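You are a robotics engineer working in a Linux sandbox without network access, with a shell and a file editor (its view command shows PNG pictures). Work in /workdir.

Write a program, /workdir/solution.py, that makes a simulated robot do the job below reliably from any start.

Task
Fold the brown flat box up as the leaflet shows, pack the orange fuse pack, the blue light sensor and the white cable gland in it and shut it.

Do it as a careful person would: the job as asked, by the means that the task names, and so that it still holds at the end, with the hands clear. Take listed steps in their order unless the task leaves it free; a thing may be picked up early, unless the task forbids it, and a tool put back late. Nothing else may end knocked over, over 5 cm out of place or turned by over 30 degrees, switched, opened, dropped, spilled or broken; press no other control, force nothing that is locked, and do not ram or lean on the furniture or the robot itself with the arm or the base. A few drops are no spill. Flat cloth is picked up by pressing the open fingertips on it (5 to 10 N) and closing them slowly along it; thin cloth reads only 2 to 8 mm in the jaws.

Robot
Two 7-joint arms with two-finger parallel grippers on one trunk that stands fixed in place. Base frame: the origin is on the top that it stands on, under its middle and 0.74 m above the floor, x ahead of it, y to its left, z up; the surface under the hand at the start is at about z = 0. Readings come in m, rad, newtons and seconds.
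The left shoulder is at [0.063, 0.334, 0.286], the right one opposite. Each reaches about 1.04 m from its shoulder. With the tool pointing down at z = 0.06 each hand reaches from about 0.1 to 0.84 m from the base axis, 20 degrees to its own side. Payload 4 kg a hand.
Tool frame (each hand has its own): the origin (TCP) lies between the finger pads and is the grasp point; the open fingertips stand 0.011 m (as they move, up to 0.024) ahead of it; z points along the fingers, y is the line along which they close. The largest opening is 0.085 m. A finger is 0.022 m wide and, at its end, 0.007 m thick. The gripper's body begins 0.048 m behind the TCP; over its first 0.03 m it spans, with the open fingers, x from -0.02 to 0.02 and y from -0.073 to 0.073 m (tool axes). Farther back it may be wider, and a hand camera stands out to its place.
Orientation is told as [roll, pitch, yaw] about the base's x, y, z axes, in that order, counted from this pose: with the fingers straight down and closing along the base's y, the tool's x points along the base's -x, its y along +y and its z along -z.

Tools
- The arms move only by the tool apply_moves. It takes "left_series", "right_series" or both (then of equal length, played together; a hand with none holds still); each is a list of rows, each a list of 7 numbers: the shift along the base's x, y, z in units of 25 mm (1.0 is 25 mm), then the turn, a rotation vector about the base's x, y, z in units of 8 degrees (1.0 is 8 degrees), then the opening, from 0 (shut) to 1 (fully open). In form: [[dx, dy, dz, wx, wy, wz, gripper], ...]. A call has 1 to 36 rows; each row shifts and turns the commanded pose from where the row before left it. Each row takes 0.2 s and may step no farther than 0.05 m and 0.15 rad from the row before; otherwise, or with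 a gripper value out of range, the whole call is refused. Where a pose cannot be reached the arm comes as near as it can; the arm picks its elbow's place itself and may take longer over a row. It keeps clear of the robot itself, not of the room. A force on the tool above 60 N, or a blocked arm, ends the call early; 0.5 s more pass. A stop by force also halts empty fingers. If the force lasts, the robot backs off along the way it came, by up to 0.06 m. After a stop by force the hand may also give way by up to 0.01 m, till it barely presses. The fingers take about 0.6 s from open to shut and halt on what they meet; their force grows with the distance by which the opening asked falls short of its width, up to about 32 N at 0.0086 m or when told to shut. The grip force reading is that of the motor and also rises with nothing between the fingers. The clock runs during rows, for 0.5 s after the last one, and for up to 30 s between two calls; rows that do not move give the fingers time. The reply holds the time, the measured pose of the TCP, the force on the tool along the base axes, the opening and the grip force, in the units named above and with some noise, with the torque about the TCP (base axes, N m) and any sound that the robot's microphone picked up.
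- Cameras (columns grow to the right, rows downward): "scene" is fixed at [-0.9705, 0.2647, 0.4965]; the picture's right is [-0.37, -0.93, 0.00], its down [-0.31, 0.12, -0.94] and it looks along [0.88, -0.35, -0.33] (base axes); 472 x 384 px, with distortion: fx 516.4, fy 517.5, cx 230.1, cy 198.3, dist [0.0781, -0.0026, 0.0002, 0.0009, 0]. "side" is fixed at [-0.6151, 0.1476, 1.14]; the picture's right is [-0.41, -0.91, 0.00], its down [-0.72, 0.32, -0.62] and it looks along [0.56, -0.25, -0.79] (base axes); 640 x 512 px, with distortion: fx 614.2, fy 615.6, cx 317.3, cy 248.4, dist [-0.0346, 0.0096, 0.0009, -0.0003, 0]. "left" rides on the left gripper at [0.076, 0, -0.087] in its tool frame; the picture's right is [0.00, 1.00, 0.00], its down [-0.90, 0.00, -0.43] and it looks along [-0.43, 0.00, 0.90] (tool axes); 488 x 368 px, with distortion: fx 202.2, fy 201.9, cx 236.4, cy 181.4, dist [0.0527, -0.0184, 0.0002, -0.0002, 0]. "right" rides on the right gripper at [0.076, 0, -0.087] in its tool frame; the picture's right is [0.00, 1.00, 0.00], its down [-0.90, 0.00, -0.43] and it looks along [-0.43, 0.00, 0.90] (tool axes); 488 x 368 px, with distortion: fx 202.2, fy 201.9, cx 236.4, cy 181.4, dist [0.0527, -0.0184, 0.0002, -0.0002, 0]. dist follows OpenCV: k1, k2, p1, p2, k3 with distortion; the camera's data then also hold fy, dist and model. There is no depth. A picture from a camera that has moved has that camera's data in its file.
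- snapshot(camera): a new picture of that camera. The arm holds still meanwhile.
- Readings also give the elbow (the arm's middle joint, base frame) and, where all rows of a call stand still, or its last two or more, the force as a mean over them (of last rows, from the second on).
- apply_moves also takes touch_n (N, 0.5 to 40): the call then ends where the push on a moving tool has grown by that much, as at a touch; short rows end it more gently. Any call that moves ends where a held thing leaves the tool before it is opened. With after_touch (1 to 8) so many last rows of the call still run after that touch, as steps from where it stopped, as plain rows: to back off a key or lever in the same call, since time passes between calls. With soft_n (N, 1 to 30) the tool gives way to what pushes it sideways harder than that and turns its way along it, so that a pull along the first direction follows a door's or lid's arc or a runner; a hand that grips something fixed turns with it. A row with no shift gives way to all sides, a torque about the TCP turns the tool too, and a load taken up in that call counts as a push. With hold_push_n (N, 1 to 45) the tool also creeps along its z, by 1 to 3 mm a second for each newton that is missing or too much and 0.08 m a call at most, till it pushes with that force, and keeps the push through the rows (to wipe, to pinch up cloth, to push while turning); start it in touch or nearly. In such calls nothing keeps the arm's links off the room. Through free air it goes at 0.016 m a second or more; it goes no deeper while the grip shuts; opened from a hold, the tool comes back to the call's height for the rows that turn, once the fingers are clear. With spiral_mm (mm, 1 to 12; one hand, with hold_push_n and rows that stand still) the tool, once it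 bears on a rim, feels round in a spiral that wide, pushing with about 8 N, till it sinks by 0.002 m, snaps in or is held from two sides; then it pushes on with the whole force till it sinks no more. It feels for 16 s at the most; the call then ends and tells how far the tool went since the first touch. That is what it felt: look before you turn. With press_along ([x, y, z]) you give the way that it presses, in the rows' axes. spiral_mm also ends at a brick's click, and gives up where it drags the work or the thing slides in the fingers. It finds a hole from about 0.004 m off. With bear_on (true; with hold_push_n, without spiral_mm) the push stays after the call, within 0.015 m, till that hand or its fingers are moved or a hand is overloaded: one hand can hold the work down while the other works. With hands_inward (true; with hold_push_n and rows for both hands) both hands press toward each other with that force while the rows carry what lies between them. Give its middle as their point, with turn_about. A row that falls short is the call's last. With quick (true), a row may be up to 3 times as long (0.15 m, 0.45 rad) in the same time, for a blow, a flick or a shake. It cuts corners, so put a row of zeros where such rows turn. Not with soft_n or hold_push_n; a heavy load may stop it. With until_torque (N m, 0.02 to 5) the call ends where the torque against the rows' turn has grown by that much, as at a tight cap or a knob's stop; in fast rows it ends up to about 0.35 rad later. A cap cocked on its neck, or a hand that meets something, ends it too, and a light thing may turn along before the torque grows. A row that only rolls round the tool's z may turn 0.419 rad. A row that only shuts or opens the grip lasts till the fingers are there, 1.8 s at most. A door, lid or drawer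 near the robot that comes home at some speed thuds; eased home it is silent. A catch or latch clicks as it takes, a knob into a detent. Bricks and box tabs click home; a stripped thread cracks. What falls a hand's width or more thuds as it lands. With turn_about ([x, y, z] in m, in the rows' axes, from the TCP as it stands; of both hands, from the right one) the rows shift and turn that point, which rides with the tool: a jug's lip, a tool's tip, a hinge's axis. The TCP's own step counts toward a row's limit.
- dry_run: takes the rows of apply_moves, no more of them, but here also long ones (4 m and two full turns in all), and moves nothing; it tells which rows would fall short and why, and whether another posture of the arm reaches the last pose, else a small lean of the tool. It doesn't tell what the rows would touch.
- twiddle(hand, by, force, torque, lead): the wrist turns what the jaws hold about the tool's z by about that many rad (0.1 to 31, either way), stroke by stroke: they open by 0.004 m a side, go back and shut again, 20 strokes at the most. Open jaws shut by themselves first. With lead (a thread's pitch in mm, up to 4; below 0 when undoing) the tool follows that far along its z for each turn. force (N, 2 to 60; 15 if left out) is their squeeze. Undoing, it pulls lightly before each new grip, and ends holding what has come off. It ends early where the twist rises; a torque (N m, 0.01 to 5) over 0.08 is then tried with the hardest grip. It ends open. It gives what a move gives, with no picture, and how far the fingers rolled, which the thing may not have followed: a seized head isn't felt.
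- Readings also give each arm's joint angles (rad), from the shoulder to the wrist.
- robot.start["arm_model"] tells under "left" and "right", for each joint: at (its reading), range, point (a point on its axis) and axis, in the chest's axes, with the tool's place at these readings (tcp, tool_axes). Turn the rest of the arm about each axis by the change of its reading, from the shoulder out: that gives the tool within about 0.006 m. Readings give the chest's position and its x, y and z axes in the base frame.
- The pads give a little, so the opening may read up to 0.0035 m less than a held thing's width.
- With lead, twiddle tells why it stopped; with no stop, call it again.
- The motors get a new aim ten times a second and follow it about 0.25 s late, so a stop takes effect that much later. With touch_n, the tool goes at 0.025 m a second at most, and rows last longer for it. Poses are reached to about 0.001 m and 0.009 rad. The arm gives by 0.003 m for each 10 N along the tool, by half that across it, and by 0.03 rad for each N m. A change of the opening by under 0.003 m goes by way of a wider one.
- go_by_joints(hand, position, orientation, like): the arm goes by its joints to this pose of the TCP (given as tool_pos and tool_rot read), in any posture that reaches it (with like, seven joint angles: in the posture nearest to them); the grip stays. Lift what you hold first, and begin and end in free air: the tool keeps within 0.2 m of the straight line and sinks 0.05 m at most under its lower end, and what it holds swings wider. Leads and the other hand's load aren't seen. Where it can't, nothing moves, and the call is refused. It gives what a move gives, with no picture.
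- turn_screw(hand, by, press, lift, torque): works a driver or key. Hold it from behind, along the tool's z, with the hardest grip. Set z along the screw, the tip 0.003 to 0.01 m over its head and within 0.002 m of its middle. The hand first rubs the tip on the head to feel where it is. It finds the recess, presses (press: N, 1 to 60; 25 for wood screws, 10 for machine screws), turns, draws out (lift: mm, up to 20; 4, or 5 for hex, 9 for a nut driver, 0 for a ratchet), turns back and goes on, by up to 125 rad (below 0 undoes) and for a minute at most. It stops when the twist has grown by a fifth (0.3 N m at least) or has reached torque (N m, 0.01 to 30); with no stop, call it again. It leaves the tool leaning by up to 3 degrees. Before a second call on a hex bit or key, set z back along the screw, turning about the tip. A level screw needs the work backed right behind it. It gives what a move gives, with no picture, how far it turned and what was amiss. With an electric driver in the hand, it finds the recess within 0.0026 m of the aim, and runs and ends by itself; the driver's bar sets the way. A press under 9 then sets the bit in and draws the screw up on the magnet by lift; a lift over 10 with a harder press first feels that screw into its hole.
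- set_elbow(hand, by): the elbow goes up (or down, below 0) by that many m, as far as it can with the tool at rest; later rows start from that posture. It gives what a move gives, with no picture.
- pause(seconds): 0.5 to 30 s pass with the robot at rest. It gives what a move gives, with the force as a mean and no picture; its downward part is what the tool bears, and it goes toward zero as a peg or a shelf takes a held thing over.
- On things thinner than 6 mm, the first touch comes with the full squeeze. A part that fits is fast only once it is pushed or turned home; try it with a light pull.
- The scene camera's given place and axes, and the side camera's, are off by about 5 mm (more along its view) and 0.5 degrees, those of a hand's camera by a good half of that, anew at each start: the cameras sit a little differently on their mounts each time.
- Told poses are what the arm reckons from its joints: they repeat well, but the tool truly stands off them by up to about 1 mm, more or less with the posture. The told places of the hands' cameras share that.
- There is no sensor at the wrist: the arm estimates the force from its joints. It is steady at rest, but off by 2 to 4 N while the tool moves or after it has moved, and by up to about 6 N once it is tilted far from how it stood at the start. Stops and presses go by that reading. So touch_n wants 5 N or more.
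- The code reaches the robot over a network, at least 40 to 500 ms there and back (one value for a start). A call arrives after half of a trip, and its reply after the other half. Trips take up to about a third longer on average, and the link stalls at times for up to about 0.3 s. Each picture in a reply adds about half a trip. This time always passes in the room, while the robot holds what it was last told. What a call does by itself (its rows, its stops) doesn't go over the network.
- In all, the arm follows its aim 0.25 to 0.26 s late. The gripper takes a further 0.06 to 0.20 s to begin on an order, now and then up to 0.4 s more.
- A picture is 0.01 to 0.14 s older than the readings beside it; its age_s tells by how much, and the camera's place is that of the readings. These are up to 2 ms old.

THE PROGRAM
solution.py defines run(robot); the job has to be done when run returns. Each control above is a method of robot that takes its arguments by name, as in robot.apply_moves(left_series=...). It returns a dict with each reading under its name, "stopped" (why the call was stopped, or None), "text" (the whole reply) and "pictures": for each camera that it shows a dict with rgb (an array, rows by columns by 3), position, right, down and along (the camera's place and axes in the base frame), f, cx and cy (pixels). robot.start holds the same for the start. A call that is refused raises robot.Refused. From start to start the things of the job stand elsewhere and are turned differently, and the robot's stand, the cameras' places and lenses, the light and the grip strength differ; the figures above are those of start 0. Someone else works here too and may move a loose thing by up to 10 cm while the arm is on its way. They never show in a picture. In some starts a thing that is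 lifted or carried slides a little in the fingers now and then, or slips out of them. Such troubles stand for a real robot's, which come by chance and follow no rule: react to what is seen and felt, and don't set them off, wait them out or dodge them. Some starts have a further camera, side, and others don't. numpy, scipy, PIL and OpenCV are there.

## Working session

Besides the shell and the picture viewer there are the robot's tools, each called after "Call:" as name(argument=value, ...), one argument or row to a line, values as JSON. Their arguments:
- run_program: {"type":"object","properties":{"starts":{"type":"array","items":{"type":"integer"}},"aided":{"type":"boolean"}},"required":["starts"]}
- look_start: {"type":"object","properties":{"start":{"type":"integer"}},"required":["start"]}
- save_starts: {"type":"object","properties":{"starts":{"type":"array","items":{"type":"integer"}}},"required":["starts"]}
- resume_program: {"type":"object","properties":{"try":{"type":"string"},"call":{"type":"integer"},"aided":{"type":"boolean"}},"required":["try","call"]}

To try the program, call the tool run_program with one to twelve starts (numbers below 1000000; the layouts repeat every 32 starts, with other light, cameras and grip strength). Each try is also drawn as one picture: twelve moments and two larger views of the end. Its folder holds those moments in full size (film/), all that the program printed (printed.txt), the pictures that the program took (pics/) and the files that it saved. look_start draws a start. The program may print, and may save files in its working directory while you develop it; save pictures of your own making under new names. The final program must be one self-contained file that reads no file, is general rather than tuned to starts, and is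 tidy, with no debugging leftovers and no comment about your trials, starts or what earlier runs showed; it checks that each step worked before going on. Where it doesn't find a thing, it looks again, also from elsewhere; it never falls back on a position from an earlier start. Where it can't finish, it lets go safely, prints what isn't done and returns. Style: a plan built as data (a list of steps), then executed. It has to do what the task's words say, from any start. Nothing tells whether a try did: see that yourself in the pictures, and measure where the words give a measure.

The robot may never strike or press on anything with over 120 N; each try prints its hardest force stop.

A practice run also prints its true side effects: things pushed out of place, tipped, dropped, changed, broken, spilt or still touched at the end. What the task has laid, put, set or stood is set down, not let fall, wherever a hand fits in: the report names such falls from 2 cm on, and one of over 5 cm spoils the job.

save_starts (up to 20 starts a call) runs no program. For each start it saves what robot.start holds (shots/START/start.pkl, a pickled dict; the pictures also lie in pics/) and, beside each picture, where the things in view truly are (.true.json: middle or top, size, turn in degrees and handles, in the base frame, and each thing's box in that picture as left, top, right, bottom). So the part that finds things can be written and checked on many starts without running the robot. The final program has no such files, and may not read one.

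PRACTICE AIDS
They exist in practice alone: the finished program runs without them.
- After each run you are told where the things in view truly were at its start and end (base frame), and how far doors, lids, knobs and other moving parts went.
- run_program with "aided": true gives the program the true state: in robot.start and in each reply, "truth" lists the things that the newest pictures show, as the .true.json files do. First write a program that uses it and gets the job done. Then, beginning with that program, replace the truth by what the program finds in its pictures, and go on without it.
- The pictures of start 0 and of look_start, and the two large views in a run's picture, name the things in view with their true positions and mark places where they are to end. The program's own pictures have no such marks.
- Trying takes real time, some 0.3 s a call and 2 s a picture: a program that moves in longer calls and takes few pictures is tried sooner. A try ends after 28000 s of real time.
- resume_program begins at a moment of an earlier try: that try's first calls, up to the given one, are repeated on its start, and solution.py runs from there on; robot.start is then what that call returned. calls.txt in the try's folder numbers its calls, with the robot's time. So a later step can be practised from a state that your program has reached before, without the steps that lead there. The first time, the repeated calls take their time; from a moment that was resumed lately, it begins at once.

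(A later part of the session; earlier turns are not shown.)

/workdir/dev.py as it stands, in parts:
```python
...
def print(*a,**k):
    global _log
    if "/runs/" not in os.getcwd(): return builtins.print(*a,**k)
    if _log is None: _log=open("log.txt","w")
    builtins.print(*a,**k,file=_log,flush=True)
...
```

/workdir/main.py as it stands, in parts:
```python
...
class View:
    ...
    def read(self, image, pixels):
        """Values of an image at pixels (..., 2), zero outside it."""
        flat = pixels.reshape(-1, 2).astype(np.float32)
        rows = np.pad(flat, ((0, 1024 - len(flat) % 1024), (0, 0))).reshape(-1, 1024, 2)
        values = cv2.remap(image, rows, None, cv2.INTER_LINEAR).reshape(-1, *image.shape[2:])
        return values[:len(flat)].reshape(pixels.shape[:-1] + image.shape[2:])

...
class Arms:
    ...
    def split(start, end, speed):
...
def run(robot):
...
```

```bash
cd /workdir && cp main_073.py solution.py; cut -c1-200 $(ls -d runs/* | tail -1)/log.txt | grep -v snaps | tail -n +10; cat f_a.txt
```

```text
   #10 t697 apply  l[148.  214.4  -0.3] w0 F[15.  2.  1.] r[-144.   216.9    3.9] w0 F[-12.   0.  -0.]
   #11 t698 apply  l[146.7 214.8   0.1] w0 F[21.  3. -0.] r[-145.1  215.6    6.6] w0 F[-20.   1.  -0.] lw=7 X=225
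   #12 t699 apply  l[146.6 214.9   0.1] w0 F[23.  2.  1.] r[-145.1  216.1    6.8] w0 F[-23.   2.   0.]
   #13 t701 apply  l[151.  210.5  21.5] w0 F[ 5. -0. -0.] r[-92.6 220.   25.5] w0 F[-3.  0.  2.] bw=-2 lw=106 rw=-16 X=239 Y=145 yaw=-150 tilt=15
   #14 t704 pause 
the fingers have slipped off the card's edge
   #15 t707 apply  l[129.9 232.5 125.7] w0 F[1. 2. 0.] lw=53 rw=-8 Y=154 yaw=-156 tilt=9
   #16 t709 apply  r[-112.9  214.2  125.8] w0 F[-1.  1. -1.] bw=-0 lw=50 tilt=2
  hinges {'lw': (54, 50.5), 'rw': (-4, -8.5)} lead 1006
  hinges {'lw': (52, 50.5), 'rw': (-4, -8.5)} lead 1040
  fit True n232 sh0.86 d0.5 moved [19.7 18.9 -4.4] err [ 1.8 -0.3  0.2]
  bring ease 1.00 box [  62.  279. -157.] [('l', 76, 0.01, 'z', [0.0, 0.0, -1.0], 'x', [-0.5, -0.9, 0.0])]
   #19 t712 go_by  r[-155.6  278.3  176.7] w0 F[ 0. -1. -0.]
   #20 t714 go_by  l[-14.5 200.7 239.4] w0 F[-1.  1. -2.]
  hinges {'lw': (52, 50.5), 'rw': (0, -8.5)} lead 945
  hinges {'lw': (52, 50.5), 'rw': (0, -8.5)} lead 971
  fit True n404 sh0.88 d0.4 moved [-0.5  0.1 -0.2] err [ 1.3 -0.1 -0. ]
  check False
== 9 again
  bring ease 1.00 box [  61.  279. -157.] [('r', 0, 0.02, 'z', [0.05, 0.0, -1.0], 'x', [0.0, -1.0, 0.0])]
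   #22 t724 go_by  l[-254.4  277.   419.6] w0 F[ 1.  1. -2.]
   #23 t726 go_by  r[-40.2 136.3  86.5] w0 F[ 0.  0. -0.]
   #24 t729 go_by  r[-104.1    0.8  114.6] w0 F[2. 1. 0.] fw=89 rfe=90
   #25 t730 apply  r[-104.1    0.7  115.6] w36 F[-0.  2. -1.]
  fit True n137 sh0.88 d1.1 moved [-0.1 -1.5  0.2] err [ 1.2 -1.6  0.2]
   #27 t731 apply  r[-102.9    1.2  115.4] w36 F[-1.  2. -0.]
   #28 t732 apply  r[-101.     1.1   70.8] w36 F[1. 1. 1.]
   #29 t735 apply  r[-99.    1.7  23.3] w36 F[0. 0. 0.]
   #30 t736 apply  r[-97.7   2.2  21.6] w3 F[-0.  0.  0.] ls=90
   #31 t740 apply  r[-97.9   0.9  21.6] w3 F[-1.  2. -1.] X=211 Y=64 yaw=-177
   #32 t741 apply  r[-97.7   1.2  22.3] w28 F[-0. -1.  0.]
   #33 t743 apply  r[-102.9    1.3  115.6] w28 F[-0. -1.  1.]
  fit True n133 sh0.92 d1.0 moved [ 2.2 -0.3  0. ] err [ 1.4 -1.9  0.3]
  bring ease 0.71 box [ 106.  194. -177.] [('r', 6, 0.16, 'z', [0.0, 0.21, -0.98], 'x', [-1.0, 0.0, 0.0]), ('l', 0, 0.02, 'z', [0.0, 0.0, -1.0], 'x', [1.0, 0.0, 0.0])]
   #35 t745 apply  r[-103.2    1.5  114.8] w0 F[ 1. -0. -0.]
   #36 t751 go_by  r[-157.9  216.5  116.4] w0 F[ 0. -0. -1.]
   #37 t755 go_by  l[-253.4 -145.6  304.8] w0 F[-2.  1. -2.]
   #38 t757 go_by  l[-95.7  84.1 500.4] w0 F[-1. -0. -1.]
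   #39 t760 go_by  l[152.9 217.5 114.3] w0 F[-1.  1. -2.]
  fit True n110 sh0.70 d0.8 moved [-1.6  1.5  0.7] err [-0.2 -0.4  1. ]
   #42 t761 apply  l[151.4 218.3 114.3] w0 F[-1.  1. -1.] r[-158.   212.5  116.5] w0 F[-3.  1. -0.]
   #43 t762 apply  l[150.9 217.7  69.4] w0 F[-1. -0. -1.] r[-158.   212.8   71.4] w0 F[-1. -0. -1.]
   #44 t766 apply  l[151.3 217.8   6.4] w0 F[-1. -0. -1.] r[-158.8  212.8    7.5] w0 F[ 1.  2. -1.]
   #45 t770 apply  l[147.8 214.2  -0.2] w0 F[12.  1.  0.] r[-102.4  216.7    8.1] w0 F[-19.   3.  15.] lw=93 yaw=-175
   #46 t771 apply  l[129.2 214.4  -0.2] w0 F[7. 1. 1.] r[-101.7  216.6    8.2] w0 F[-13.   0.  17.] lw=102 rw=-65 X=200 tilt=11
   #47 t772 apply  l[111.4 214.5  -0.4] w0 F[6. 1. 4.] r[-100.9  216.1    8. ] w0 F[-11.   2.  17.] lw=104 rw=-93 X=190 tilt=14
   #48 t775 apply  l[103.2 214.2  20.1] w0 F[ 4. -2. -2.] r[-112.5  216.3    5.7] w0 F[-6.  1. 13.] lw=90 rw=-106 X=193 tilt=20
   #49 t777 pause  (rF[-8.  1. 14.])
   #50 t780 apply  l[145.4 214.9  30.5] w0 F[-1.  0. -2.] r[-147.4  213.9   31.1] w0 F[-0. -0. -2.] lw=60 rw=-56 X=210 tilt=9
   #51 t782 apply  l[133.  212.4   1.4] w0 F[1. 2. 0.] r[-127.5  215.5    3.1] w0 F[-2. -1. -1.] lw=62 rw=-59
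   #52 t786 apply  (lF[9. 3. 1.]) r[-98.7 211.3  12.6] w0 F[-14.  -0.   0.] lw=128 rw=-100 X=180 Y=61 yaw=-177 tilt=14
   #53 t792 pause  (lF[10.  2.  1.]) (rF[-11.  -1.  -0.]) lw=134
   #54 t794 apply  r[-111.9  213.6   44.9] w0 F[-1.  1. -1.] lw=90 rw=-63 X=210 Y=64 tilt=8
   #55 t796 apply  r[-100.5  217.1    8.6] w0 F[-8. -0. 12.] lw=102 rw=-74 X=201 yaw=-175 tilt=12
   #56 t801 apply  l[101.1 217.4  18.8] w0 F[29. -3. 15.] (rF[-19.   0.  15.]) lw=172 rw=-103 X=224 Y=67
   #57 t807 pause  (lF[30. -3. 14.]) (rF[-19.   1.  16.])
   #58 t809 apply  l[120.6 220.7  44.4] w0 F[-1.  1. -2.] (rF[-3. -1. 13.]) rw=-32 Y=70 tilt=6
   #59 t811 apply  l[128.  220.8 115.6] w0 F[-0. -1. -1.] r[-108.6  216.4  117.2] w0 F[-0. -1.  0.] lw=103 rw=-43 Y=68 yaw=-177 tilt=8
  hinges {'lw': (92, 102.7), 'rw': (25, -43.1)} lead 667
  hinges {'lw': (92, 102.7), 'rw': (25, -43.1)} lead 664
  fit False n80 sh0.39 d1.1 moved [12.4  0.8 -0.2] err [-0.8 -3.6  0.8]
  bring ease 1.00 box [ 104.  194. -176.] [('l', 67, 0.01, 'z', [0.0, 0.0, -1.0], 'x', [-0.9, -0.5, 0.0])]
   #62 t814 go_by  r[-176.7  315.8   91.6] w0 F[-0.  0. -2.]
   #63 t816 go_by  l[-14.  197.9 239.1] w0 F[-0.  0. -2.]
  hinges {'lw': (92, 102.7), 'rw': (29, -43.1)} lead 746
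  hinges {'lw': (92, 102.7), 'rw': (27, -43.1)} lead 729
  fit True n246 sh0.56 d0.6 moved [12.5  3.4 -0.7] err [-0.7 -1.   0.3]
  check False
>> fold the lid's wings: not yet as it should be
  bring ease 1.00 box [ 110.  205. -177.] [('r', 8, 0.27, 'z', [0.0, 0.42, -0.91], 'x', [-1.0, 0.0, 0.0]), ('l', 0, 0.01, 'z', [0.0, 0.0, -1.0], 'x', [1.0, 0.0, 0.0])]
   #65 t822 go_by  r[-155.6  215.2  118. ] w0 F[-0.  2. -1.]
   #66 t824 go_by  l[155.3 217.2 115.3] w0 F[ 0.  2. -2.]
  fit False n53 sh0.31 d1.1 moved [16.  -3.9 -3.8] err [15.3 -4.8 -3.5]
  bring ease 1.00 box [ 110.  205. -177.] [('l', 67, 0.02, 'z', [0.0, 0.0, -1.0], 'x', [-0.9, -0.5, 0.0])]
   #71 t827 go_by  l[-14.9  -7.3 309.4] w0 F[-1.  1. -2.]
  fit True n358 sh0.62 d1.3 moved [ 1.4  1.9 -0.6] err [ 0.7  1.  -0.3]
  bring ease 1.00 box [ 110.  208. -177.] [('r', 8, 0.27, 'z', [0.0, 0.42, -0.91], 'x', [-1.0, 0.0, 0.0]), ('l', 0, 0.01, 'z', [0.0, 0.0, -1.0], 'x', [1.0, 0.0, 0.0])]
   #73 t828 go_by  r[-155.6  215.4  117.9] w0 F[-0.  1. -2.]
   #74 t831 go_by  l[155.  217.  115.5] w0 F[-1. -0. -1.]
   #75 t832 apply  l[155.3 213.8 114.8] w0 F[-1.  2.  0.] r[-155.   214.8  118.1] w0 F[-2.  2. -1.]
   #76 t836 apply  l[140.4 213.2   1.7] w0 F[-0.  0.  1.] r[-139.8  214.8    4.1] w0 F[-3. -1. -1.]
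   #77 t840 apply  r[-81.2 215.6  13.3] w0 F[-3.  1.  4.] lw=164 rw=-67 X=211 tilt=11
   #78 t846 pause 
   #79 t848 apply  r[-127.2  218.2   47.7] w0 F[-1.  0. -1.] lw=103 rw=-59 X=214 Y=71
   #80 t850 apply  r[-110.   217.9    5.4] w0 F[-0.  1.  1.]
   #81 t855 apply  l[104.8 216.6  10. ] w0 F[6. 2. 0.] lw=172 rw=-13 X=247 Y=75 yaw=-175 tilt=3
   #82 t860 pause  (rF[-6.  1.  5.])
   #83 t863 apply  l[146.3 218.   44.5] w0 F[-1.  0. -1.] rw=-19
   #84 t866 apply  l[153.6 220.4 115. ] w0 F[-1.  2. -1.] r[-103.3  221.4  118.3] w0 F[-0.  0. -1.] lw=104 rw=-24 yaw=-177
  hinges {'lw': (99, 103.6), 'rw': (14, -24.4)} lead 1106
  hinges {'lw': (99, 103.6), 'rw': (14, -24.4)} lead 1079
  fit True n109 sh0.57 d0.8 moved [31.5  3.7 -1.5] err [ 8.2 -3.3 -1.8]
  bring ease 1.00 box [ 130.  233. -179.] [('l', 67, 0.01, 'z', [0.0, 0.0, -1.0], 'x', [-0.9, -0.5, 0.0])]
   #87 t868 go_by  r[-153.8  249.5   96.4] w0 F[ 0.  1. -2.]
   #88 t870 go_by  l[  0.7 199.5 238.5] w0 F[-3. -1. -1.]
  hinges {'lw': (97, 103.6), 'rw': (14, -24.4)} lead 1360
  hinges {'lw': (97, 103.6), 'rw': (14, -24.4)} lead 1369
  fit True n304 sh0.67 d0.5 moved [-7.9  2.6  1.8] err [ 0.3 -0.7 -0. ]
  check False
>> fold the lid's wings: not yet as it should be
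  bring ease 1.00 box [ 122.  229. -177.] [('r', 25, 0.03, 'z', [0.0, 0.0, -1.0], 'x', [-1.0, 0.0, 0.0])]
   #90 t881 go_by  l[-108.1   50.   734.1] w0 F[-1. -1. -0.]
   #91 t884 go_by  r[ -0.8 -77.2 114.3] w0 F[-1.  2. -2.]
   #92 t886 apply  r[ -0.8 -77.4 116.5] w36 F[-1.  1. -1.]
  fit True n140 sh0.84 d2.2 moved [4.  2.2 0.6] err [4.3 1.5 0.5]
   #94 t887 apply  r[ -3.8 -79.2 116.2] w36 F[ 0.  1. -1.]
   #95 t888 apply  r[ -4.1 -79.5  70.4] w36 F[ 1. -1.  1.]
   #96 t891 apply  r[ -3.6 -79.2  23.4] w36 F[-1.  1.  0.]
   #97 t892 apply  r[ -3.6 -78.2  22. ] w10 F[-2.  1.  1.] Y=77
   #98 t894 apply  r[ -4.4 -78.8  21.9] w10 F[-0.  1.  1.] X=187 Y=135 yaw=-167
   #99 t895 apply  r[ -4.5 -78.7  22.5] w28 F[-1.  2.  1.] tilt=5
   #100 t897 apply  r[ -4.8 -78.9 115.8] w28 F[-1. -0. -0.]
  fit True n89 sh0.72 d0.9 moved [-0.5 -0.4  0.4] err [4.7 2.2 0.9]
  bring ease 0.55 box [  39.  233. -166.] [('r', 5, 0.02, 'z', [0.0, 0.0, -1.0], 'x', [-1.0, 0.0, 0.0]), ('l', 0, 0.02, 'z', [0.0, 0.0, -1.0], 'x', [1.0, 0.0, 0.0])]
   #102 t899 apply  r[ -4.9 -78.8 115.1] w0 F[-0. -0. -0.]
   #103 t901 go_by  r[-164.1  212.1  114.8] w0 F[-1.  1.  0.] rw=-27
   #104 t904 go_by  l[-132.6   12.6  461.6] w0 F[-0. -1. -1.]
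   #105 t908 go_by  l[146.2 217.  115.1] w0 F[-1.  0. -0.]
  fit False n100 sh0.52 d0.9 moved [-2.1 -5.  -1.1] err [ 2.6 -2.8 -0.1]
  bring ease 1.00 box [  39.  233. -166.] [('r', 22, 0.02, 'z', [0.0, 0.0, -1.0], 'x', [0.5, 0.9, 0.0])]
   #110 t911 go_by  l[283.1 240.3 142.6] w0 F[ 0. -1. -2.]
   #111 t913 go_by  r[  7.1  11.1 309. ] w0 F[-2.  1. -1.]
  fit True n434 sh0.69 d1.5 moved [-3.6 -1.6 -1.1] err [ 1.1  0.6 -0.1]
  bring ease 0.55 box [  37.  229. -167.] [('r', 5, 0.02, 'z', [0.0, 0.0, -1.0], 'x', [-1.0, 0.0, 0.0]), ('l', 0, 0.02, 'z', [0.0, 0.0, -1.0], 'x', [1.0, 0.0, 0.0])]
   #113 t917 go_by  r[-164.   211.9  114.8] w0 F[ 1. -1.  0.]
   #114 t918 go_by  l[145.9 216.3 115.2] w0 F[-2. -0.  1.]
   #115 t919 apply  l[154.6 214.2 115.6] w0 F[-2.  0. -2.] r[-155.9  215.2  114.4] w0 F[-1. -0. -1.]
   #116 t923 apply  l[143.7 211.7   2. ] w0 F[ 1. -1. -0.] r[-136.   217.2    1.2] w0 F[-1. -0. -1.]
   #117 t928 apply  r[-78.7 216.2  10.7] w0 F[-3.  2.  3.] lw=172 rw=-60 X=175 Y=132 tilt=10
   #118 t933 pause 
   #119 t936 apply  r[-116.6  221.1   44.1] w0 F[-1.  1. -1.] lw=104 rw=-40 X=181 Y=135 yaw=-165 tilt=7
   #120 t938 apply  r[-103.1  221.2    2.6] w0 F[-2.  1. -1.] rw=-44 X=178
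   #121 t942 apply  l[103.9 212.   14.2] w0 F[28. -1.  8.] (rF[-27.   4.  -2.]) lw=130 rw=-104 X=196 Y=138 tilt=17
   #122 t948 pause  (lF[28. -1.  7.]) (rF[-26.   4.  -2.])
   #123 t950 apply  l[122.1 211.3  44.8] w0 F[ 2.  1. -1.] lw=118 rw=-79 X=185 Y=136 tilt=25
   #124 t953 apply  l[135.9 213.6 115.2] w0 F[ 1.  1. -1.] r[-120.2  223.1  115.7] w0 F[-0.  2. -0.] lw=104 rw=-58 X=187 Y=139 tilt=10
  hinges {'lw': (90, 103.6), 'rw': (36, -58.2)} lead 891
  hinges {'lw': (90, 103.6), 'rw': (36, -58.2)} lead 875
  fit False n109 sh0.47 d1.0 moved [-0.9 -4.7  2.7] err [ 0.2 -8.1  0.6]
  bring ease 1.00 box [  37.  229. -167.] [('l', 67, 0.01, 'z', [0.0, 0.0, -1.0], 'x', [-0.9, -0.5, 0.0])]
   #127 t957 go_by  r[-142.4  324.8  138.9] w0 F[-1.  0. -0.]
   #128 t959 go_by  l[-18.6 202.6 238.9] w0 F[1. 2. 0.]
  hinges {'lw': (90, 103.6), 'rw': (38, -58.2)} lead 454
  hinges {'lw': (90, 103.6), 'rw': (38, -58.2)} lead 433
  fit True n262 sh0.61 d0.7 moved [-2.2  0.2  2.4] err [-1.1 -3.2  0.3]
  check False
>> fold the lid's wings: not yet as it should be
  bring ease 1.00 box [  35.  227. -165.] [('r', 25, 0.02, 'z', [0.0, 0.0, -1.0], 'x', [-1.0, 0.0, 0.0])]
   #130 t968 go_by  l[-143.6  243.1  486.2] w0 F[ 2.  1. -1.]
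   #131 t972 go_by  r[ 50.1 374.3 148.5] w0 F[-1.  1. -0.]
   #132 t975 go_by  r[ 94.5 272.4 110.6] w0 F[-3.  1. -1.]
   #133 t977 go_by  r[  2.3 -75.1 114.8] w0 F[ 1.  1. -1.]
   #134 t978 apply  r[  2.3 -75.1 116. ] w36 F[-1.  1.  0.]
  fit True n119 sh0.76 d1.1 moved [-1.1  3.9 -0.2] err [-2.2  0.6  0. ]
   #136 t979 apply  r[  2.3 -79.  116.4] w36 F[-1.  2.  1.]
   #137 t981 apply  r[  1.9 -78.9  70.6] w36 F[-0.  1.  1.]
   #138 t983 apply  r[  2.1 -79.   22.8] w36 F[1. 1. 2.]
   #139 t984 apply  r[  2.1 -78.9  21.4] w9 F[ 0.  1. -0.] iw=91
   #140 t987 apply  r[  2.4 -79.1  21.6] w9 F[-0. -1.  1.] Y=79 yaw=-175
   #141 t988 apply  r[  2.4 -78.1  22.2] w28 F[-1. -1.  1.] wt=89
   #142 t990 apply  r[  2.7 -77.7 115.9] w28 F[ 0.  1. -2.]
  fit True n93 sh0.73 d1.3 moved [ 1.6  1.6 -0.1] err [-0.5  1.2 -0.1]
  bring ease 1.00 box [  74.  189. -175.] [('r', 8, 0.29, 'z', [0.0, 0.42, -0.91], 'x', [-1.0, 0.0, 0.0]), ('l', 0, 0.02, 'z', [0.0, 0.0, -1.0], 'x', [1.0, 0.0, 0.0])]
   #144 t991 apply  r[  2.8 -77.6 115. ] w0 F[ 0.  0. -2.]
   #145 t993 go_by  l[-222.6  109.9  538.8] w0 F[ 1. -1. -2.]
   #146 t995 go_by  r[-46.7 102.1  82.3] w0 F[-1. -1. -1.]
   #147 t998 go_by  r[-154.8  214.1  117.5] w0 F[-0.  1. -2.] rw=-56
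   #148 t999 go_by  l[-11.6 183.  472.9] w0 F[-2.  0. -1.]
   #149 t1002 go_by  l[155.8 214.  114.5] w0 F[-2.  1. -2.]
  fit False n42 sh0.35 d1.3 moved [-1.7  2.  -0.1] err [-2.2  3.2 -0.1]
  bring ease 1.00 box [  74.  189. -175.] [('r', 103, 0.03, 'z', [0.0, 0.0, -1.0], 'x', [0.9, -0.5, 0.0])]
   #154 t1004 go_by  l[210.9 178.7  86.7] w0 F[-1. -0. -1.]
   #155 t1008 go_by  r[ 14.8 -10.9 309.1] w0 F[ 0.  0. -0.]
  fit False n233 sh0.45 d1.4 moved [ 2.   5.  -2.1] err [ 1.4  6.2 -2.1]
  fit False n235 sh0.45 d1.3 moved [ 1.9  4.4 -2.1] err [ 1.4  5.6 -2.1]
  fit False n239 sh0.46 d1.3 moved [ 1.8  5.3 -2. ] err [ 1.3  6.5 -2.1]
  fit False n237 sh0.45 d1.3 moved [ 1.8  4.7 -2. ] err [ 1.3  5.9 -2.1]
  fit False n242 sh0.46 d1.3 moved [ 1.9  4.3 -2. ] err [ 1.3  5.5 -2.1]
  fit False n239 sh0.46 d1.3 moved [ 1.9  5.3 -2. ] err [ 1.3  6.5 -2.1]
  fit False n237 sh0.45 d1.4 moved [ 1.8  4.3 -2.1] err [ 1.3  5.5 -2.1]
  fit False n235 sh0.45 d1.3 moved [ 1.9  4.4 -2.1] err [ 1.4  5.6 -2.1]
  fit False n237 sh0.45 d1.4 moved [ 1.9  4.5 -2.1] err [ 1.4  5.7 -2.2]
  bring ease 1.00 box [  74.  189. -175.] [('r', 4, 0.04, 'z', [0.0, 0.0, -1.0], 'x', [0.0, 1.0, 0.0])]
   #157 t1019 go_by  r[  1.8  15.6 308.7] w0 F[-1.  1.  1.]
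  fit True n402 sh0.57 d1.0 moved [-0.6  2.8 -0.5] err [-1.1  4.  -0.5]
  bring ease 1.00 box [  72.  191. -176.] [('r', 8, 0.29, 'z', [0.0, 0.42, -0.91], 'x', [-1.0, 0.0, 0.0]), ('l', 0, 0.02, 'z', [0.0, 0.0, -1.0], 'x', [1.0, 0.0, 0.0])]
   #159 t1026 go_by  r[-154.5  214.5  117.7] w0 F[-1.  1. -0.]
   #160 t1027 go_by  l[155.4 214.  114.6] w0 F[-1.  0.  1.]
   #161 t1028 apply  l[157.5 209.6 115.1] w0 F[ 0.  2. -2.] r[-152.4  212.6  117.7] w0 F[-1.  0. -0.]
   #162 t1032 apply  l[142.4 209.4   0.8] w0 F[ 2.  1. -2.] r[-137.1  212.4    4.1] w0 F[-1.  1. -1.]
   #163 t1034 apply  l[135.3 209.3   5.1] w0 F[5. 2. 5.] rw=-30 X=209 Y=84 yaw=-173 tilt=5
   #164 t1038 apply  r[-65.9 217.2  16. ] w0 F[-7.  3. 10.] lw=172 rw=-101 X=177 Y=81 tilt=13
   #165 t1044 pause  (rF[-7.  3. 11.])
   #166 t1046 apply  r[-86.5 225.   47.5] w0 F[ 1.  0. -0.] lw=104 rw=-59 X=199 Y=87 yaw=-171 tilt=10
   #167 t1048 apply  r[-92.8 223.8  45.7] w0 F[-2. -2.  6.] !! stopped in row 5 (right hand): the force on the tool passed its limit at 71 N (the readings are from after the stop); the commanded pose 
>> fold the lid's wings: stopped in row 5 (right hand): the force on the tool passed its limit at 71 N (the readings are from after the stop); the commanded pose is now the measured one
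< truncated lines 198-247 >
...1, -0.98], 'x', [0.0, 1.0, -0.2])]
   #201 t1133 go_by  r[-101.     0.1  117.1] w0 F[0. 0. 1.]
   #202 t1134 apply  r[-101.1    0.4  118.2] w36 F[-0.  0. -0.]
   #203 t1135 apply  r[-101.8   -1.9  118.7] w36 F[-0. -0. -0.]
   #204 t1136 apply  r[-98.7  -1.5  73.1] w36 F[-1.  0.  2.]
   #205 t1138 apply  r[-97.7  -2.2  25.1] w36 F[-1.  0.  2.]
   #206 t1140 apply  r[-98.3  -1.1  23.8] w3 F[-1.  0.  1.] bw=5 lid=3 ls=92 rw=-51 tilt=5
   #207 t1143 apply  r[-97.6  -0.5  24.1] w3 F[-0. -2.  0.] bw=3 rw=-43 X=109 Y=150 yaw=-131
   #208 t1145 apply  r[-97.8  -2.   24.3] w28 F[-0. -1. -0.] bw=0 lid=0 Y=148 tilt=7
   #209 t1147 apply  r[-103.3   -1.9  117.6] w28 F[-0.  1. -2.]
  fit False n47 sh0.54 d3.9 moved [-10.3  16.   -2.9] err [-12.7  16.9  -3. ]
  bring ease 1.00 box [ -29.  181. -131.] [('r', 103, 0.01, 'z', [0.0, 0.0, -1.0], 'x', [0.9, -0.5, 0.0])]
   #213 t1149 apply  r[-103.3   -2.   117.1] w0 F[-1.  1. -0.]
   #214 go_by_joints REFUSED it found no way there; nothing moved {'hand': '', 'position': [0.144, 0.312, 0.588], 'like': [1.308, -0.939, -0.331, 1.644, 0.555, 1.791, 1.43], 'orientation': [-0.889, -0
   #215 go_by_joints REFUSED it found no way there; nothing moved {'hand': '', 'position': [0.041, 0.296, 0.687], 'like': [1.504, -0.945, -0.031, 1.267, -0.036, 1.73, 1.354], 'orientation': [-1.08, 0.
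   #216 t1152 go_by  r[-273.1  316.    96.1] w0 F[ 2. -1.  1.]
   #217 t1155 go_by  l[ 66.7 327.8 617.4] w0 F[-1.  1. -2.]
   #218 t1159 go_by  r[ 48.8 -31.3 153.3] w0 F[-1.  3. -1.]
   #219 t1161 go_by  r[  3.7 -18.4 308.9] w0 F[ 1.  1. -0.]
  fit True n348 sh0.61 d1.4 moved [-0.8  5.1 -1.6] err [-3.2  6.  -1.6]
  bring ease 1.00 box [ -33.  184. -133.] [('r', 9, 0.25, 'z', [0.0, -0.42, -0.91], 'x', [-1.0, 0.0, 0.0]), ('l', 0, 0.02, 'z', [0.0, 0.0, -1.0], 'x', [1.0, 0.0, 0.0])]
   #221 t1164 go_by  r[-218.8   11.7  318.1] w0 F[ 0. -0.  0.]
   #222 t1168 go_by  r[-380.2 -168.   186.4] w0 F[-1. -1.  0.]
   #223 t1171 go_by  r[-414.1  645.2  335.3] w0 F[-0. -1.  0.]
   #224 t1178 go_by  r[-151.1  213.   118.2] w0 F[ 1. -1.  1.]
   #225 t1179 go_by  l[153.6 250.6 437.9] w0 F[-1.  1.  0.]
   #226 t1182 go_by  l[159.6 203.8 115. ] w0 F[0. 2. 0.]
  part orange fuse pack err [  4.2 -14.6  30.7] doubt 9.6
  fit False n95 sh0.49 d1.1 moved [ 0.5 -5.9  1.9] err [-2.7  0.1  0.3]
  bring ease 1.00 box [ -33.  184. -133.] [('r', 31, 0.02, 'z', [0.0, 0.0, -1.0], 'x', [0.0, 1.0, 0.0])]
   #231 t1187 go_by  l[ 21.8 308.1 627.5] w0 F[-2. -1. -1.]
   #232 t1189 go_by  r[-41.9 154.7  97.1] w0 F[-1.  2.  0.]
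   #233 t1191 go_by  r[ 10.    4.3 308.5] w0 F[-1.  2. -0.]
  fit True n303 sh0.59 d1.4 moved [ 5.4 -6.3  1.3] err [ 2.2 -0.2 -0.3]
  bring ease 1.00 box [ -25.  184. -131.] [('r', 9, 0.25, 'z', [0.0, -0.42, -0.91], 'x', [-1.0, 0.0, 0.0]), ('l', 0, 0.02, 'z', [0.0, 0.0, -1.0], 'x', [1.0, 0.0, 0.0])]
   #235 t1194 go_by  r[ 15.   91.4 132.9] w0 F[-0.  2.  1.]
   #236 t1196 go_by  r[-152.   213.1  118.2] w0 F[ 1. -0.  1.]
   #237 t1199 go_by  l[158.7 204.  115.2] w0 F[-2.  1. -0.]
   #238 t1200 apply  l[155.  215.6 114.7] w0 F[ 1. -1. -2.] r[-154.7  218.1  118. ] w0 F[ 1. -1.  1.]
   #239 t1204 apply  l[141.2 215.5   1.1] w0 F[-0.  2. -2.] r[-140.9  217.7    4.1] w0 F[-2.  1.  1.]
   #240 t1206 apply  l[134.4 211.3   4.8] w0 F[4. 0. 4.] rw=-40 X=118 Y=162 yaw=-127
   #241 t1210 apply  r[-68.1 224.4  15.4] w0 F[-5.  1.  6.] lw=172 rw=-100 X=99 Y=136 tilt=13
   #242 t1216 pause  (rF[-5.  1.  7.])
   #243 t1218 apply  r[-85.7 233.4  46.8] w0 F[0. 1. 0.] lw=104 rw=-59 X=111 Y=158 yaw=-125 tilt=10
   #244 t1220 apply  r[-72.5 228.4   8.4] w0 F[-4.  0.  4.] lw=84 rw=-55 X=114 Y=156
   #245 t1226 apply  l[108.  211.    9.8] w0 F[ 2. -0.  1.] rw=-14 X=117 Y=163 tilt=3
   #246 t1231 pause 
   #247 t1234 apply  l[156.4 204.8  44.2] w0 F[ 0.  1. -2.]
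   #248 t1236 apply  l[167.7 203.7 115.7] w0 F[-2.  0. -0.] r[-88.9 232.9 119.2] w0 F[-1. -0.  0.] rw=-25 tilt=5
  hinges {'lw': (76, 83.8), 'rw': (14, -24.9)} lead 345
  hinges {'lw': (76, 83.8), 'rw': (14, -24.9)} lead 347
  fit True n135 sh0.59 d0.7 moved [ 5.8 14.   6.6] err [ 1.  -1.2  0.2]
  bring ease 1.00 box [ -31.  198. -125.] [('l', 76, 0.01, 'z', [0.0, 0.0, -1.0], 'x', [-0.5, -0.9, 0.0])]
   #251 t1239 go_by  r[-91.9 308.7  94.7] w0 F[ 0. -0.  1.]
   #252 t1240 go_by  l[ 11.3 207.2 238.3] w0 F[-0.  1. -1.]
  hinges {'lw': (79, 83.8), 'rw': (14, -24.9)} lead 764
  hinges {'lw': (79, 83.8), 'rw': (14, -24.9)} lead 762
  fit True n342 sh0.71 d0.4 moved [ 0.1  0.6 -0. ] err [ 1.1 -0.7  0.2]
  check False
>> fold the lid's wings: not yet as it should be
  bring ease 1.00 box [ -31.  198. -125.] [('r', 7, 0.12, 'z', [0.05, -0.21, -0.98], 'x', [0.0, 1.0, -0.2])]
   #254 t1248 go_by  l[-113.5  294.2  285.3] w0 F[-1. -0. -1.]
   #255 t1253 go_by  r[286.8 448.6 222.2] w0 F[-1.  2. -0.]
   #256 t1256 go_by  r[198.5 181.7 194.2] w0 F[0. 2. 1.]
   #257 t1259 go_by  r[-103.3    1.3  116.9] w0 F[-1.  0.  1.]
   #258 t1260 apply  r[-102.4    1.4  118. ] w36 F[1. 1. 1.]
  part orange fuse pack err [0.2 0.7 0.6] doubt 4.3
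  fit True n55 sh0.60 d2.8 moved [-13.4   5.7   0.4] err [-12.2   5.1   0.6]
   #260 t1261 apply  r[-100.2  -13.7  118.3] w36 F[-1.  1. -1.]
   #261 t1263 apply  r[-98.1 -14.3  73.2] w36 F[-0.  1.  0.]
   #262 t1265 apply  r[-95.8 -13.7  25.1] w36 F[0. 1. 1.]
   #263 t1266 apply  r[-97.4 -15.1  24. ] w3 F[0. 1. 2.] Y=161
   #264 t1269 apply  r[-97.2 -12.4  23.9] w3 F[-1.  1.  0.] X=114 Y=128 yaw=-144
   #265 t1270 apply  r[-97.7 -13.   24.3] w28 F[-0.  1. -0.]
   #266 t1272 apply  r[-102.6  -13.6  118.1] w28 F[-0.  0.  1.]
  fit True n61 sh0.65 d2.1 moved [-2.2 -3.2  1. ] err [-11.4   7.9   0.6]
  bring ease 1.00 box [ -23.  168. -143.] [('r', 9, 0.21, 'z', [0.0, -0.42, -0.91], 'x', [-1.0, 0.0, 0.0]), ('l', 0, 0.01, 'z', [0.0, 0.0, -1.0], 'x', [1.0, 0.0, 0.0])]
   #268 t1273 apply  r[-102.6  -13.6  117.4] w0 F[1. 0. 2.]
   #269 t1275 go_by  l[-348.9  201.3  371.5] w0 F[-0.  2. -1.]
   #270 t1282 go_by  r[-152.4  199.6  118.2] w0 F[ 0. -1.  2.] rw=-27
   #271 t1285 go_by  l[-73.7 110.9 210. ] w0 F[ 0.  1. -2.]
   #272 t1287 go_by  l[156.9 203.7 115. ] w0 F[0. 1. 0.]
  fit True n131 sh0.62 d0.7 moved [13.2 -7.8 -1.8] err [ 1.8  0.1 -1.1]
   #275 t1289 apply  l[157.4 212.5 115.3] w0 F[-2.  1. -0.] r[-152.5  218.5  117.7] w0 F[-2. -1.  2.]
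   #276 t1293 apply  l[143.7 213.9   1.2] w0 F[ 0.  2. -3.] r[-136.8  218.9    4.2] w0 F[-0. -1.  1.]
   #277 t1298 apply  r[-79.2 217.6  13.1] w0 F[-2.  1.  4.] lw=168 rw=-58 X=103 Y=120 tilt=10
   #278 t1304 pause 
   #279 t1306 apply  r[-117.1  221.8   47.5] w0 F[-0.  0.  2.] lw=104 rw=-40 X=108 Y=125 tilt=7
   #280 t1308 apply  r[-105.2  219.4    5.1] w0 F[-2.  0.  2.]
   #281 t1312 apply  l[103.8 213.9  11.7] w0 F[16. -1.  3.] (rF[-12.   1.   8.]) lw=172 rw=-103 X=134 Y=140 tilt=17
   #282 t1318 pause  (lF[15. -2.  2.]) (rF[-12.   1.   7.])
   #283 t1320 apply  l[132.2 221.   44.7] w0 F[-1. -1. -0.] rw=-47 X=128 yaw=-146 tilt=8
   #284 t1322 apply  l[142.6 220.9 115.8] w0 F[ 1.  1. -1.] r[-114.3  216.7  118.3] w0 F[0. 0. 0.] lw=104
  hinges {'lw': (92, 103.6), 'rw': (27, -46.7)} lead 794
  hinges {'lw': (92, 103.6), 'rw': (27, -46.7)} lead 803
  fit False n116 sh0.47 d0.7 moved [13.4 11.2 -0.7] err [ 1.2 -1.7  0.2]
  bring ease 1.00 box [  -8.  172. -145.] [('l', 76, 0.01, 'z', [0.0, 0.0, -1.0], 'x', [-0.5, -0.9, 0.0])]
   #287 t1325 go_by  r[-137.4  254.   125.3] w0 F[ 1.  0. -1.]
   #288 t1327 go_by  l[-10.1 197.5 239.4] w0 F[ 0.  2. -1.]
  hinges {'lw': (94, 103.6), 'rw': (29, -46.7)} lead 814
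  hinges {'lw': (94, 103.6), 'rw': (29, -46.7)} lead 819
  fit True n281 sh0.62 d0.5 moved [13.  11.4 -0.8] err [ 0.8 -1.5  0.1]
  check False
>> fold the lid's wings: not yet as it should be
  bring ease 1.00 box [  -7.  189. -146.] [('r', 0, 0.02, 'z', [0.05, 0.0, -1.0], 'x', [0.0, -1.0, 0.0])]
   #290 t1335 go_by  l[-256.4  252.5  310.5] w0 F[2. 1. 1.]
   #291 t1337 go_by  r[-35.4 206.1 149.4] w0 F[-0. -0. -2.]
   #292 t1339 go_by  r[-69.7  62.9  91.7] w0 F[-1.  1.  1.]
   #293 t1341 go_by  r[-102.2    2.   114.9] w0 F[0. 1. 0.]
   #294 t1342 apply  r[-102.4    1.8  116. ] w36 F[-1.  2.  0.]
  fit True n107 sh0.64 d0.9 moved [ 3.3  3.2 -0.7] err [ 4.1  1.7 -0.6]
   #296 t1344 apply  r[-107.1    1.5  116.1] w36 F[-2.  0. -1.]
   #297 t1345 apply  r[-104.3    1.4   70.8] w36 F[-0.  1.  0.]
   #298 t1348 apply  r[-102.1    1.5   22.4] w36 F[-1.  1. -0.]
   #299 t1349 apply  r[-97.3   3.2  22.1] w3 F[0. 1. 2.] bw=4 lid=2 X=131 Y=144 tilt=5
   #300 t1351 apply  r[-97.3   1.8  21.8] w3 F[-2.  0.  1.] X=160 Y=54 yaw=-157
   #301 t1352 apply  r[-97.8   2.2  22.2] w28 F[-0.  1. -2.] bw=0 lid=0 tilt=7
   #302 t1354 apply  r[-103.1    1.8  115.8] w28 F[ 0.  1. -0.]
  fit True n118 sh0.69 d1.2 moved [ 2.1  2.4 -0.5] err [ 4.2  1.1 -1.2]
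  bring ease 1.00 box [  78.  154. -157.] [('r', 5, 0.02, 'z', [0.0, 0.0, -1.0], 'x', [-1.0, 0.0, 0.0]), ('l', 4, 0.24, 'z', [0.0, 0.42, -0.91], 'x', [1.0, 0.0, 0.0])]
   #304 t1356 apply  r[-103.2    1.7  115.1] w0 F[ 0.  1. -0.]
   #305 t1360 go_by  r[-52.3 102.8  94.2] w0 F[-1.  1. -1.] rw=-42
   #306 t1362 go_by  r[-155.   218.5  115.5] w0 F[-1.  1. -1.]
   #307 t1366 go_by  l[-376.  -102.   248.6] w0 F[-0. -1. -2.]
   #308 t1368 go_by  l[-51.3 123.7 142.3] w0 F[ 1.  1. -0.]
   #309 t1371 go_by  l[154.7 212.4 117.6] w0 F[ 0. -0.  1.]
  fit True n93 sh0.59 d1.1 moved [-2.  -4.2  0.4] err [ 2.2 -3.1 -0.8]
   #312 t1373 apply  l[156.9 217.  118.1] w0 F[-1. -1.  0.] r[-152.6  220.6  115.3] w0 F[-1.  0. -1.]
   #313 t1377 apply  l[141.4 216.2   4.3] w0 F[-0.  1. -2.] r[-137.3  221.3    1.5] w0 F[-1. -0.  1.]
   #314 t1382 apply  r[-80.9 219.   11.3] w0 F[-3. -1.  3.] lw=169 rw=-64 X=149 Y=49 tilt=11
   #315 t1387 pause 
   #316 t1390 apply  r[-125.7  221.1   44.7] w0 F[-1. -2.  1.] lw=104 rw=-55 X=152 Y=52 tilt=9
   #317 t1392 apply  r[-109.3  220.9    2.6] w0 F[-2. -0.  1.]
   #318 t1396 apply  l[ 62.4 222.5  13.2] w0 F[-0.  1.  1.] rw=-16 X=155 Y=55 tilt=3
   #319 t1402 pause 
   #320 t1404 apply  l[111.7 223.2  47.4] w0 F[-1.  2.  1.] rw=-28 tilt=5
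   #321 t1406 apply  l[122.  223.3 119.4] w0 F[-1.  1. -1.] r[-132.4  223.   116.1] w0 F[-2. -1. -1.]
  hinges {'lw': (94, 103.5), 'rw': (16, -28.1)} lead 546
  hinges {'lw': (94, 103.5), 'rw': (16, -28.1)} lead 562
  fit True n115 sh0.68 d0.7 moved [-5.2  4.  -0.3] err [ 1.9 -2.1 -0.1]
  bring ease 1.00 box [  73.  149. -157.] [('l', 85, 0.03, 'z', [0.0, 0.0, -1.0], 'x', [-0.0, -1.0, 0.0])]
   #324 t1410 go_by  r[-117.7  352.    95.9] w0 F[-1. -0. -1.]
   #325 t1414 go_by  l[-15.9 190.4 239.6] w0 F[-0.  2.  0.]
  hinges {'lw': (97, 103.5), 'rw': (18, -28.1)} lead 370
  hinges {'lw': (99, 103.5), 'rw': (16, -28.1)} lead 285
  fit True n223 sh0.70 d0.5 moved [-0.4  1.1 -0.1] err [ 1.5 -1.  -0.2]
  check False
>> fold the lid's wings: not yet as it should be
  bring ease 1.00 box [  72.  150. -157.] [('r', 25, 0.02, 'z', [0.0, 0.0, -1.0], 'x', [-1.0, 0.0, 0.0])]
   #327 t1421 go_by  l[-156.5  152.8  249.4] w0 F[-1.  1. -1.]
   #328 t1424 go_by  r[ 59.9 401.8 124.2] w0 F[-2.  0. -2.]
   #329 t1427 go_by  r[  6.9 125.4  97.2] w0 F[-0.  1. -1.]
   #330 t1429 go_by  r[ -1.9 -77.2 115.7] w0 F[-0.  3. -0.]
   #331 t1430 apply  r[ -0.8 -76.7 116.1] w36 F[-2. -1. -0.]
  fit True n118 sh0.86 d1.6 moved [5.  6.  0.5] err [6.5 5.  0.2]
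   #333 t1431 apply  r[ -7.6 -79.7 116.5] w36 F[-1.  1.  0.]
   #334 t1432 apply  r[ -7.4 -80.3  70.7] w36 F[-1. -0.  1.]
   #335 t1435 apply  r[ -7.5 -80.7  23.4] w36 F[-2.  1.  1.]
   #336 t1436 apply  r[ -6.5 -78.7  21.7] w10 F[-1.  1.  1.] Y=58
   #337 t1438 apply  r[ -7.2 -78.5  21.9] w10 F[-1. -1.  0.] X=214 Y=32 yaw=173
   #338 t1440 apply  r[ -7.1 -78.4  22.5] w28 F[-2. -1.  1.]
   #339 t1442 apply  r[ -7.  -78.2 115.9] w28 F[-1.  1. -2.]
  fit True n91 sh0.82 d2.2 moved [-0.7  1.7  0.6] err [6.8 0.7 0.8]
  bring ease 0.62 box [133. 179. 174.] [('r', 6, 0.15, 'z', [0.0, 0.21, -0.98], 'x', [-1.0, 0.0, 0.0]), ('l', 0, 0.02, 'z', [0.0, 0.0, -1.0], 'x', [1.0, 0.0, 0.0])]
   #341 t1443 apply  r[ -7.  -78.2 115. ] w0 F[-1.  0. -1.]
   #342 t1445 go_by  l[-261.5  -87.   319.1] w0 F[-1.  1. -1.]
   #343 t1450 go_by  r[-164.2  211.4  116.5] w0 F[-2. -1. -1.] rw=-31
   #344 t1452 go_by  l[  7.3 -89.3 221.9] w0 F[ 1.  1. -2.]
   #345 t1457 go_by  l[144.8 215.9 114.4] w0 F[-1.  1. -0.]
  fit False n51 sh0.34 d1.2 moved [-2.9 -2.5 -1.8] err [ 3.9 -1.9 -1. ]
  bring ease 1.00 box [133. 179. 174.] [('l', 67, 0.01, 'z', [0.0, 0.0, -1.0], 'x', [-0.9, -0.5, 0.0])]
   #350 t1460 go_by  l[-20.8 -12.  309. ] w0 F[-0. -0. -0.]
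  fit True n364 sh0.66 d1.3 moved [-6.6  0.5 -1. ] err [ 0.3  1.2 -0.2]
  bring ease 0.62 box [128. 175. 173.] [('r', 6, 0.15, 'z', [0.0, 0.21, -0.98], 'x', [-1.0, 0.0, 0.0]), ('l', 0, 0.02, 'z', [0.0, 0.0, -1.0], 'x', [1.0, 0.0, 0.0])]
   #352 t1462 go_by  r[-164.2  211.3  116.7] w0 F[-1. -1. -0.]
   #353 t1464 go_by  l[145.3 215.4 114.4] w0 F[-2. -1. -1.]
   #354 t1465 apply  l[155.2 213.4 114.8] w0 F[-1.  0. -2.] r[-153.8  214.2  116.4] w0 F[-2.  1. -1.]
   #355 t1469 apply  l[141.6 213.4   1.2] w0 F[-1.  2. -1.] r[-138.1  214.3    3.1] w0 F[-3. -1. -0.]
   #356 t1473 apply  r[-80.  214.2  11.7] w0 F[-3. -2.  3.] lw=170 rw=-62 X=202 Y=34 tilt=10
   #357 t1479 pause 
   #358 t1481 apply  r[-119.3  217.7   45.8] w0 F[-2.  0. -2.] lw=104 rw=-44 X=208 tilt=8
   #359 t1483 apply  r[-103.   217.2    4.1] w0 F[-4. -1. -0.] rw=-46
   #360 t1488 apply  l[103.  212.2  11.6] w0 F[21. -1.  5.] (rF[-17.   2.  10.]) lw=172 rw=-103 X=227 Y=31 yaw=175 tilt=17
   #361 t1494 pause  (lF[19.  0.  3.]) (rF[-18.   1.  10.])
   #362 t1496 apply  l[130.5 213.2  44.6] w0 F[-1. -1. -0.] (rF[-5. -1.  8.]) rw=-46 X=223 Y=33 tilt=8
   #363 t1498 apply  l[141.1 212.6 115.6] w0 F[-1.  2. -2.] r[-114.9  218.2  117.7] w0 F[-2.  0.  1.] lw=104
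  hinges {'lw': (92, 103.6), 'rw': (27, -46.4)} lead 784
  hinges {'lw': (92, 103.6), 'rw': (27, -46.4)} lead 741
  fit False n83 sh0.43 d1.1 moved [ 7.6 -1.4  1. ] err [-1.1 -1.2 -0.2]
  bring ease 1.00 box [128. 175. 173.] [('l', 58, 0.01, 'z', [0.0, 0.0, -1.0], 'x', [-1.0, 0.0, 0.0])]
   #366 t1501 go_by  r[-192.3  215.1  107. ] w0 F[-1. -2. -0.]
   #367 t1503 go_by  l[-14.1 204.  238.7] w0 F[-1.  0. -0.]
  hinges {'lw': (92, 103.6), 'rw': (29, -46.4)} lead 870
  hinges {'lw': (94, 103.6), 'rw': (29, -46.4)} lead 878
  fit True n245 sh0.57 d0.7 moved [ 7.6 -1.2  0.7] err [-1.1 -1.  -0.5]
  check False
>> fold the lid's wings: not yet as it should be
False
== end
22 OK {'park': 3, 'slide': 3, 'ease': np.float64(0.42)} {'joint': 14, 'room': 26, 'arms': 10} t=773 cpu=42
21 OK {'park': 1, 'slide': 4, 'ease': np.float64(0.57)} {'joint': 21, 'room': 30, 'arms': 4} t=691 cpu=40
5 OK {'park': 6, 'slide': 7, 'ease': np.float64(0.28)} {'joint': 7, 'room': 13, 'arms': 2} t=965 cpu=51
8 OK {'park': 3, 'slide': 8, 'ease': np.float64(0.49)} {'joint': 8, 'room': 24, 'arms': 5} t=928 cpu=60
31 OK {'park': 2, 'slide': 2, 'ease': np.float64(0.56)} {'joint': 9, 'room': 36, 'arms': 2} t=706 cpu=48
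```

```bash
cd /workdir && ./seg 066_start43 9 22 170 | grep -v "go_by\|fit\|hinges"; cat > dasym.py <<'E'
import glob,re,numpy as np
for name,a,b in (("fold the sides up",'ls','rs'),("fold the lid's wings",'lw','rw')):
  out=[]
  for f in sorted(glob.glob('runs/06[3-9]*/log.txt')+glob.glob('runs/07[0-5]*/log.txt')):
    t=open(f).read(); run=f.split('/')[1]
    m=re.search(r"== \d+ "+name+r".*?(?=\n== )",t,re.S)
    if not m: continue
    L=m[0].split('\n'); P=[i for i,l in enumerate(L) if ' pause ' in l]
    if not P: continue
    l=L[P[0]-1]; g=lambda k,l=l:(re.findall(rf" {k}=(-?\d+)",l) or ['0'])[0]
    out.append(f"{run[1:].replace('_start',':')} {g(a)}/{g(b)}"+(f" t{g('tilt')}" if g('tilt')!='0' else ''))
  print(name,'; '.join(out))
E
python3 dasym.py
```

```text
== 9 fold the lid's wings call 270 t601 wall 1043
 bring ease 1.00 box [577 -81 46] [('r', 12, 0.56, 'z', [0.26, -0.04, -0.97], 'x', [-1.0, 0.2, -0.3])]
 #273 t632 r[163.2 -47 124.2] w64 F[-0 1 -0]
 part white cable gland err [ 4 0.2 -1.2] doubt 5.2
 #275 t634 r[166.7 -51.7 75 ] w46 F[ 0 -0 1]
 #276 t638 r[166.4 -52.5 8.8] w46 F[ 0 1 -1]
 #277 t639 r[166.8 -53.1 6.7] w23 F[ 1 1 -1]
 #278 t644 r[ 275.4 -292.5 35.7] w23 F[-1 1 -1]
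 #279 t645 r[ 275.7 -292.7 21.2] w23 F[ 1 1 -0]
 #280 t647 r[ 275.3 -292.5 6.7] w23 F[ 0 -2 -1]
 #281 t648 r[ 275.2 -292.7 8.4] w36 F[-0 -1 -0]
 #282 t650 r[ 275.5 -293.2 33.8] w36 F[-1 1 -1]
 #283 t652 r[ 275.7 -292.3 118.3] w36 F[ 1 0 -3]
 bring ease 1.00 box [577 -81 46] [('r', 10, 0.04, 'z', [-0.05, 0.0, -1.0], 'x', [0.0, 1.0, 0.0])]
 #284 t653 r[ 275.4 -292.4 117.8] w36 F[ 1 0 -3]
 #288 t661 r[103.4 -1.9 115.6] w36 F[0 0 0]
 #289 t662 r[101.3 -1.7 70.6] w36 F[ 0 1 -1]
fold the sides up 63:1 40/61; 63:13 37/42; 63:16 40/46; 63:19 40/49; 63:2 39/44; 63:21 44/36; 63:22 44/37; 63:4 40/31; 63:5 41/39; 63:8 42/39; 66:2 38/44; 66:21 44/36; 66:32 38/31; 66:35 38/33; 66:38 39/38; 66:39 38/36; 66:41 40/54; 66:42 40/34; 66:43 38/59; 66:44 38/50; 66:46 38/49; 66:63 44/35; 71:101 40/39; 71:104 45/40; 71:117 46/38; 71:118 42/37; 71:127 46/35; 71:133 40/40; 71:136 44/40; 71:150 43/38; 71:159 43/34; 71:89 38/51; 71:90 34/66; 75:181 46/40; 75:182 44/38
fold the lid's wings 63:1 44/48; 63:13 44/45; 63:16 40/55; 63:19 52/46; 63:2 39/42; 63:22 37/28; 63:4 41/33; 63:5 41/44; 63:8 46/39; 66:2 39/27; 66:21 48/40; 66:32 41/32; 66:35 38/32; 66:38 40/43; 66:39 40/45; 66:41 40/30; 66:42 40/44; 66:43 28/109; 66:44 38/37; 66:46 40/48; 66:63 51/37; 68:43 41/49; 71:101 47/41; 71:104 47/37; 71:117 44/43; 71:118 43/39; 71:127 47/38; 71:133 37/44; 71:136 45/39; 71:150 43/41; 71:159 48/34; 71:89 39/28; 71:90 42/52; 75:181 46/48; 75:182 43/41
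```

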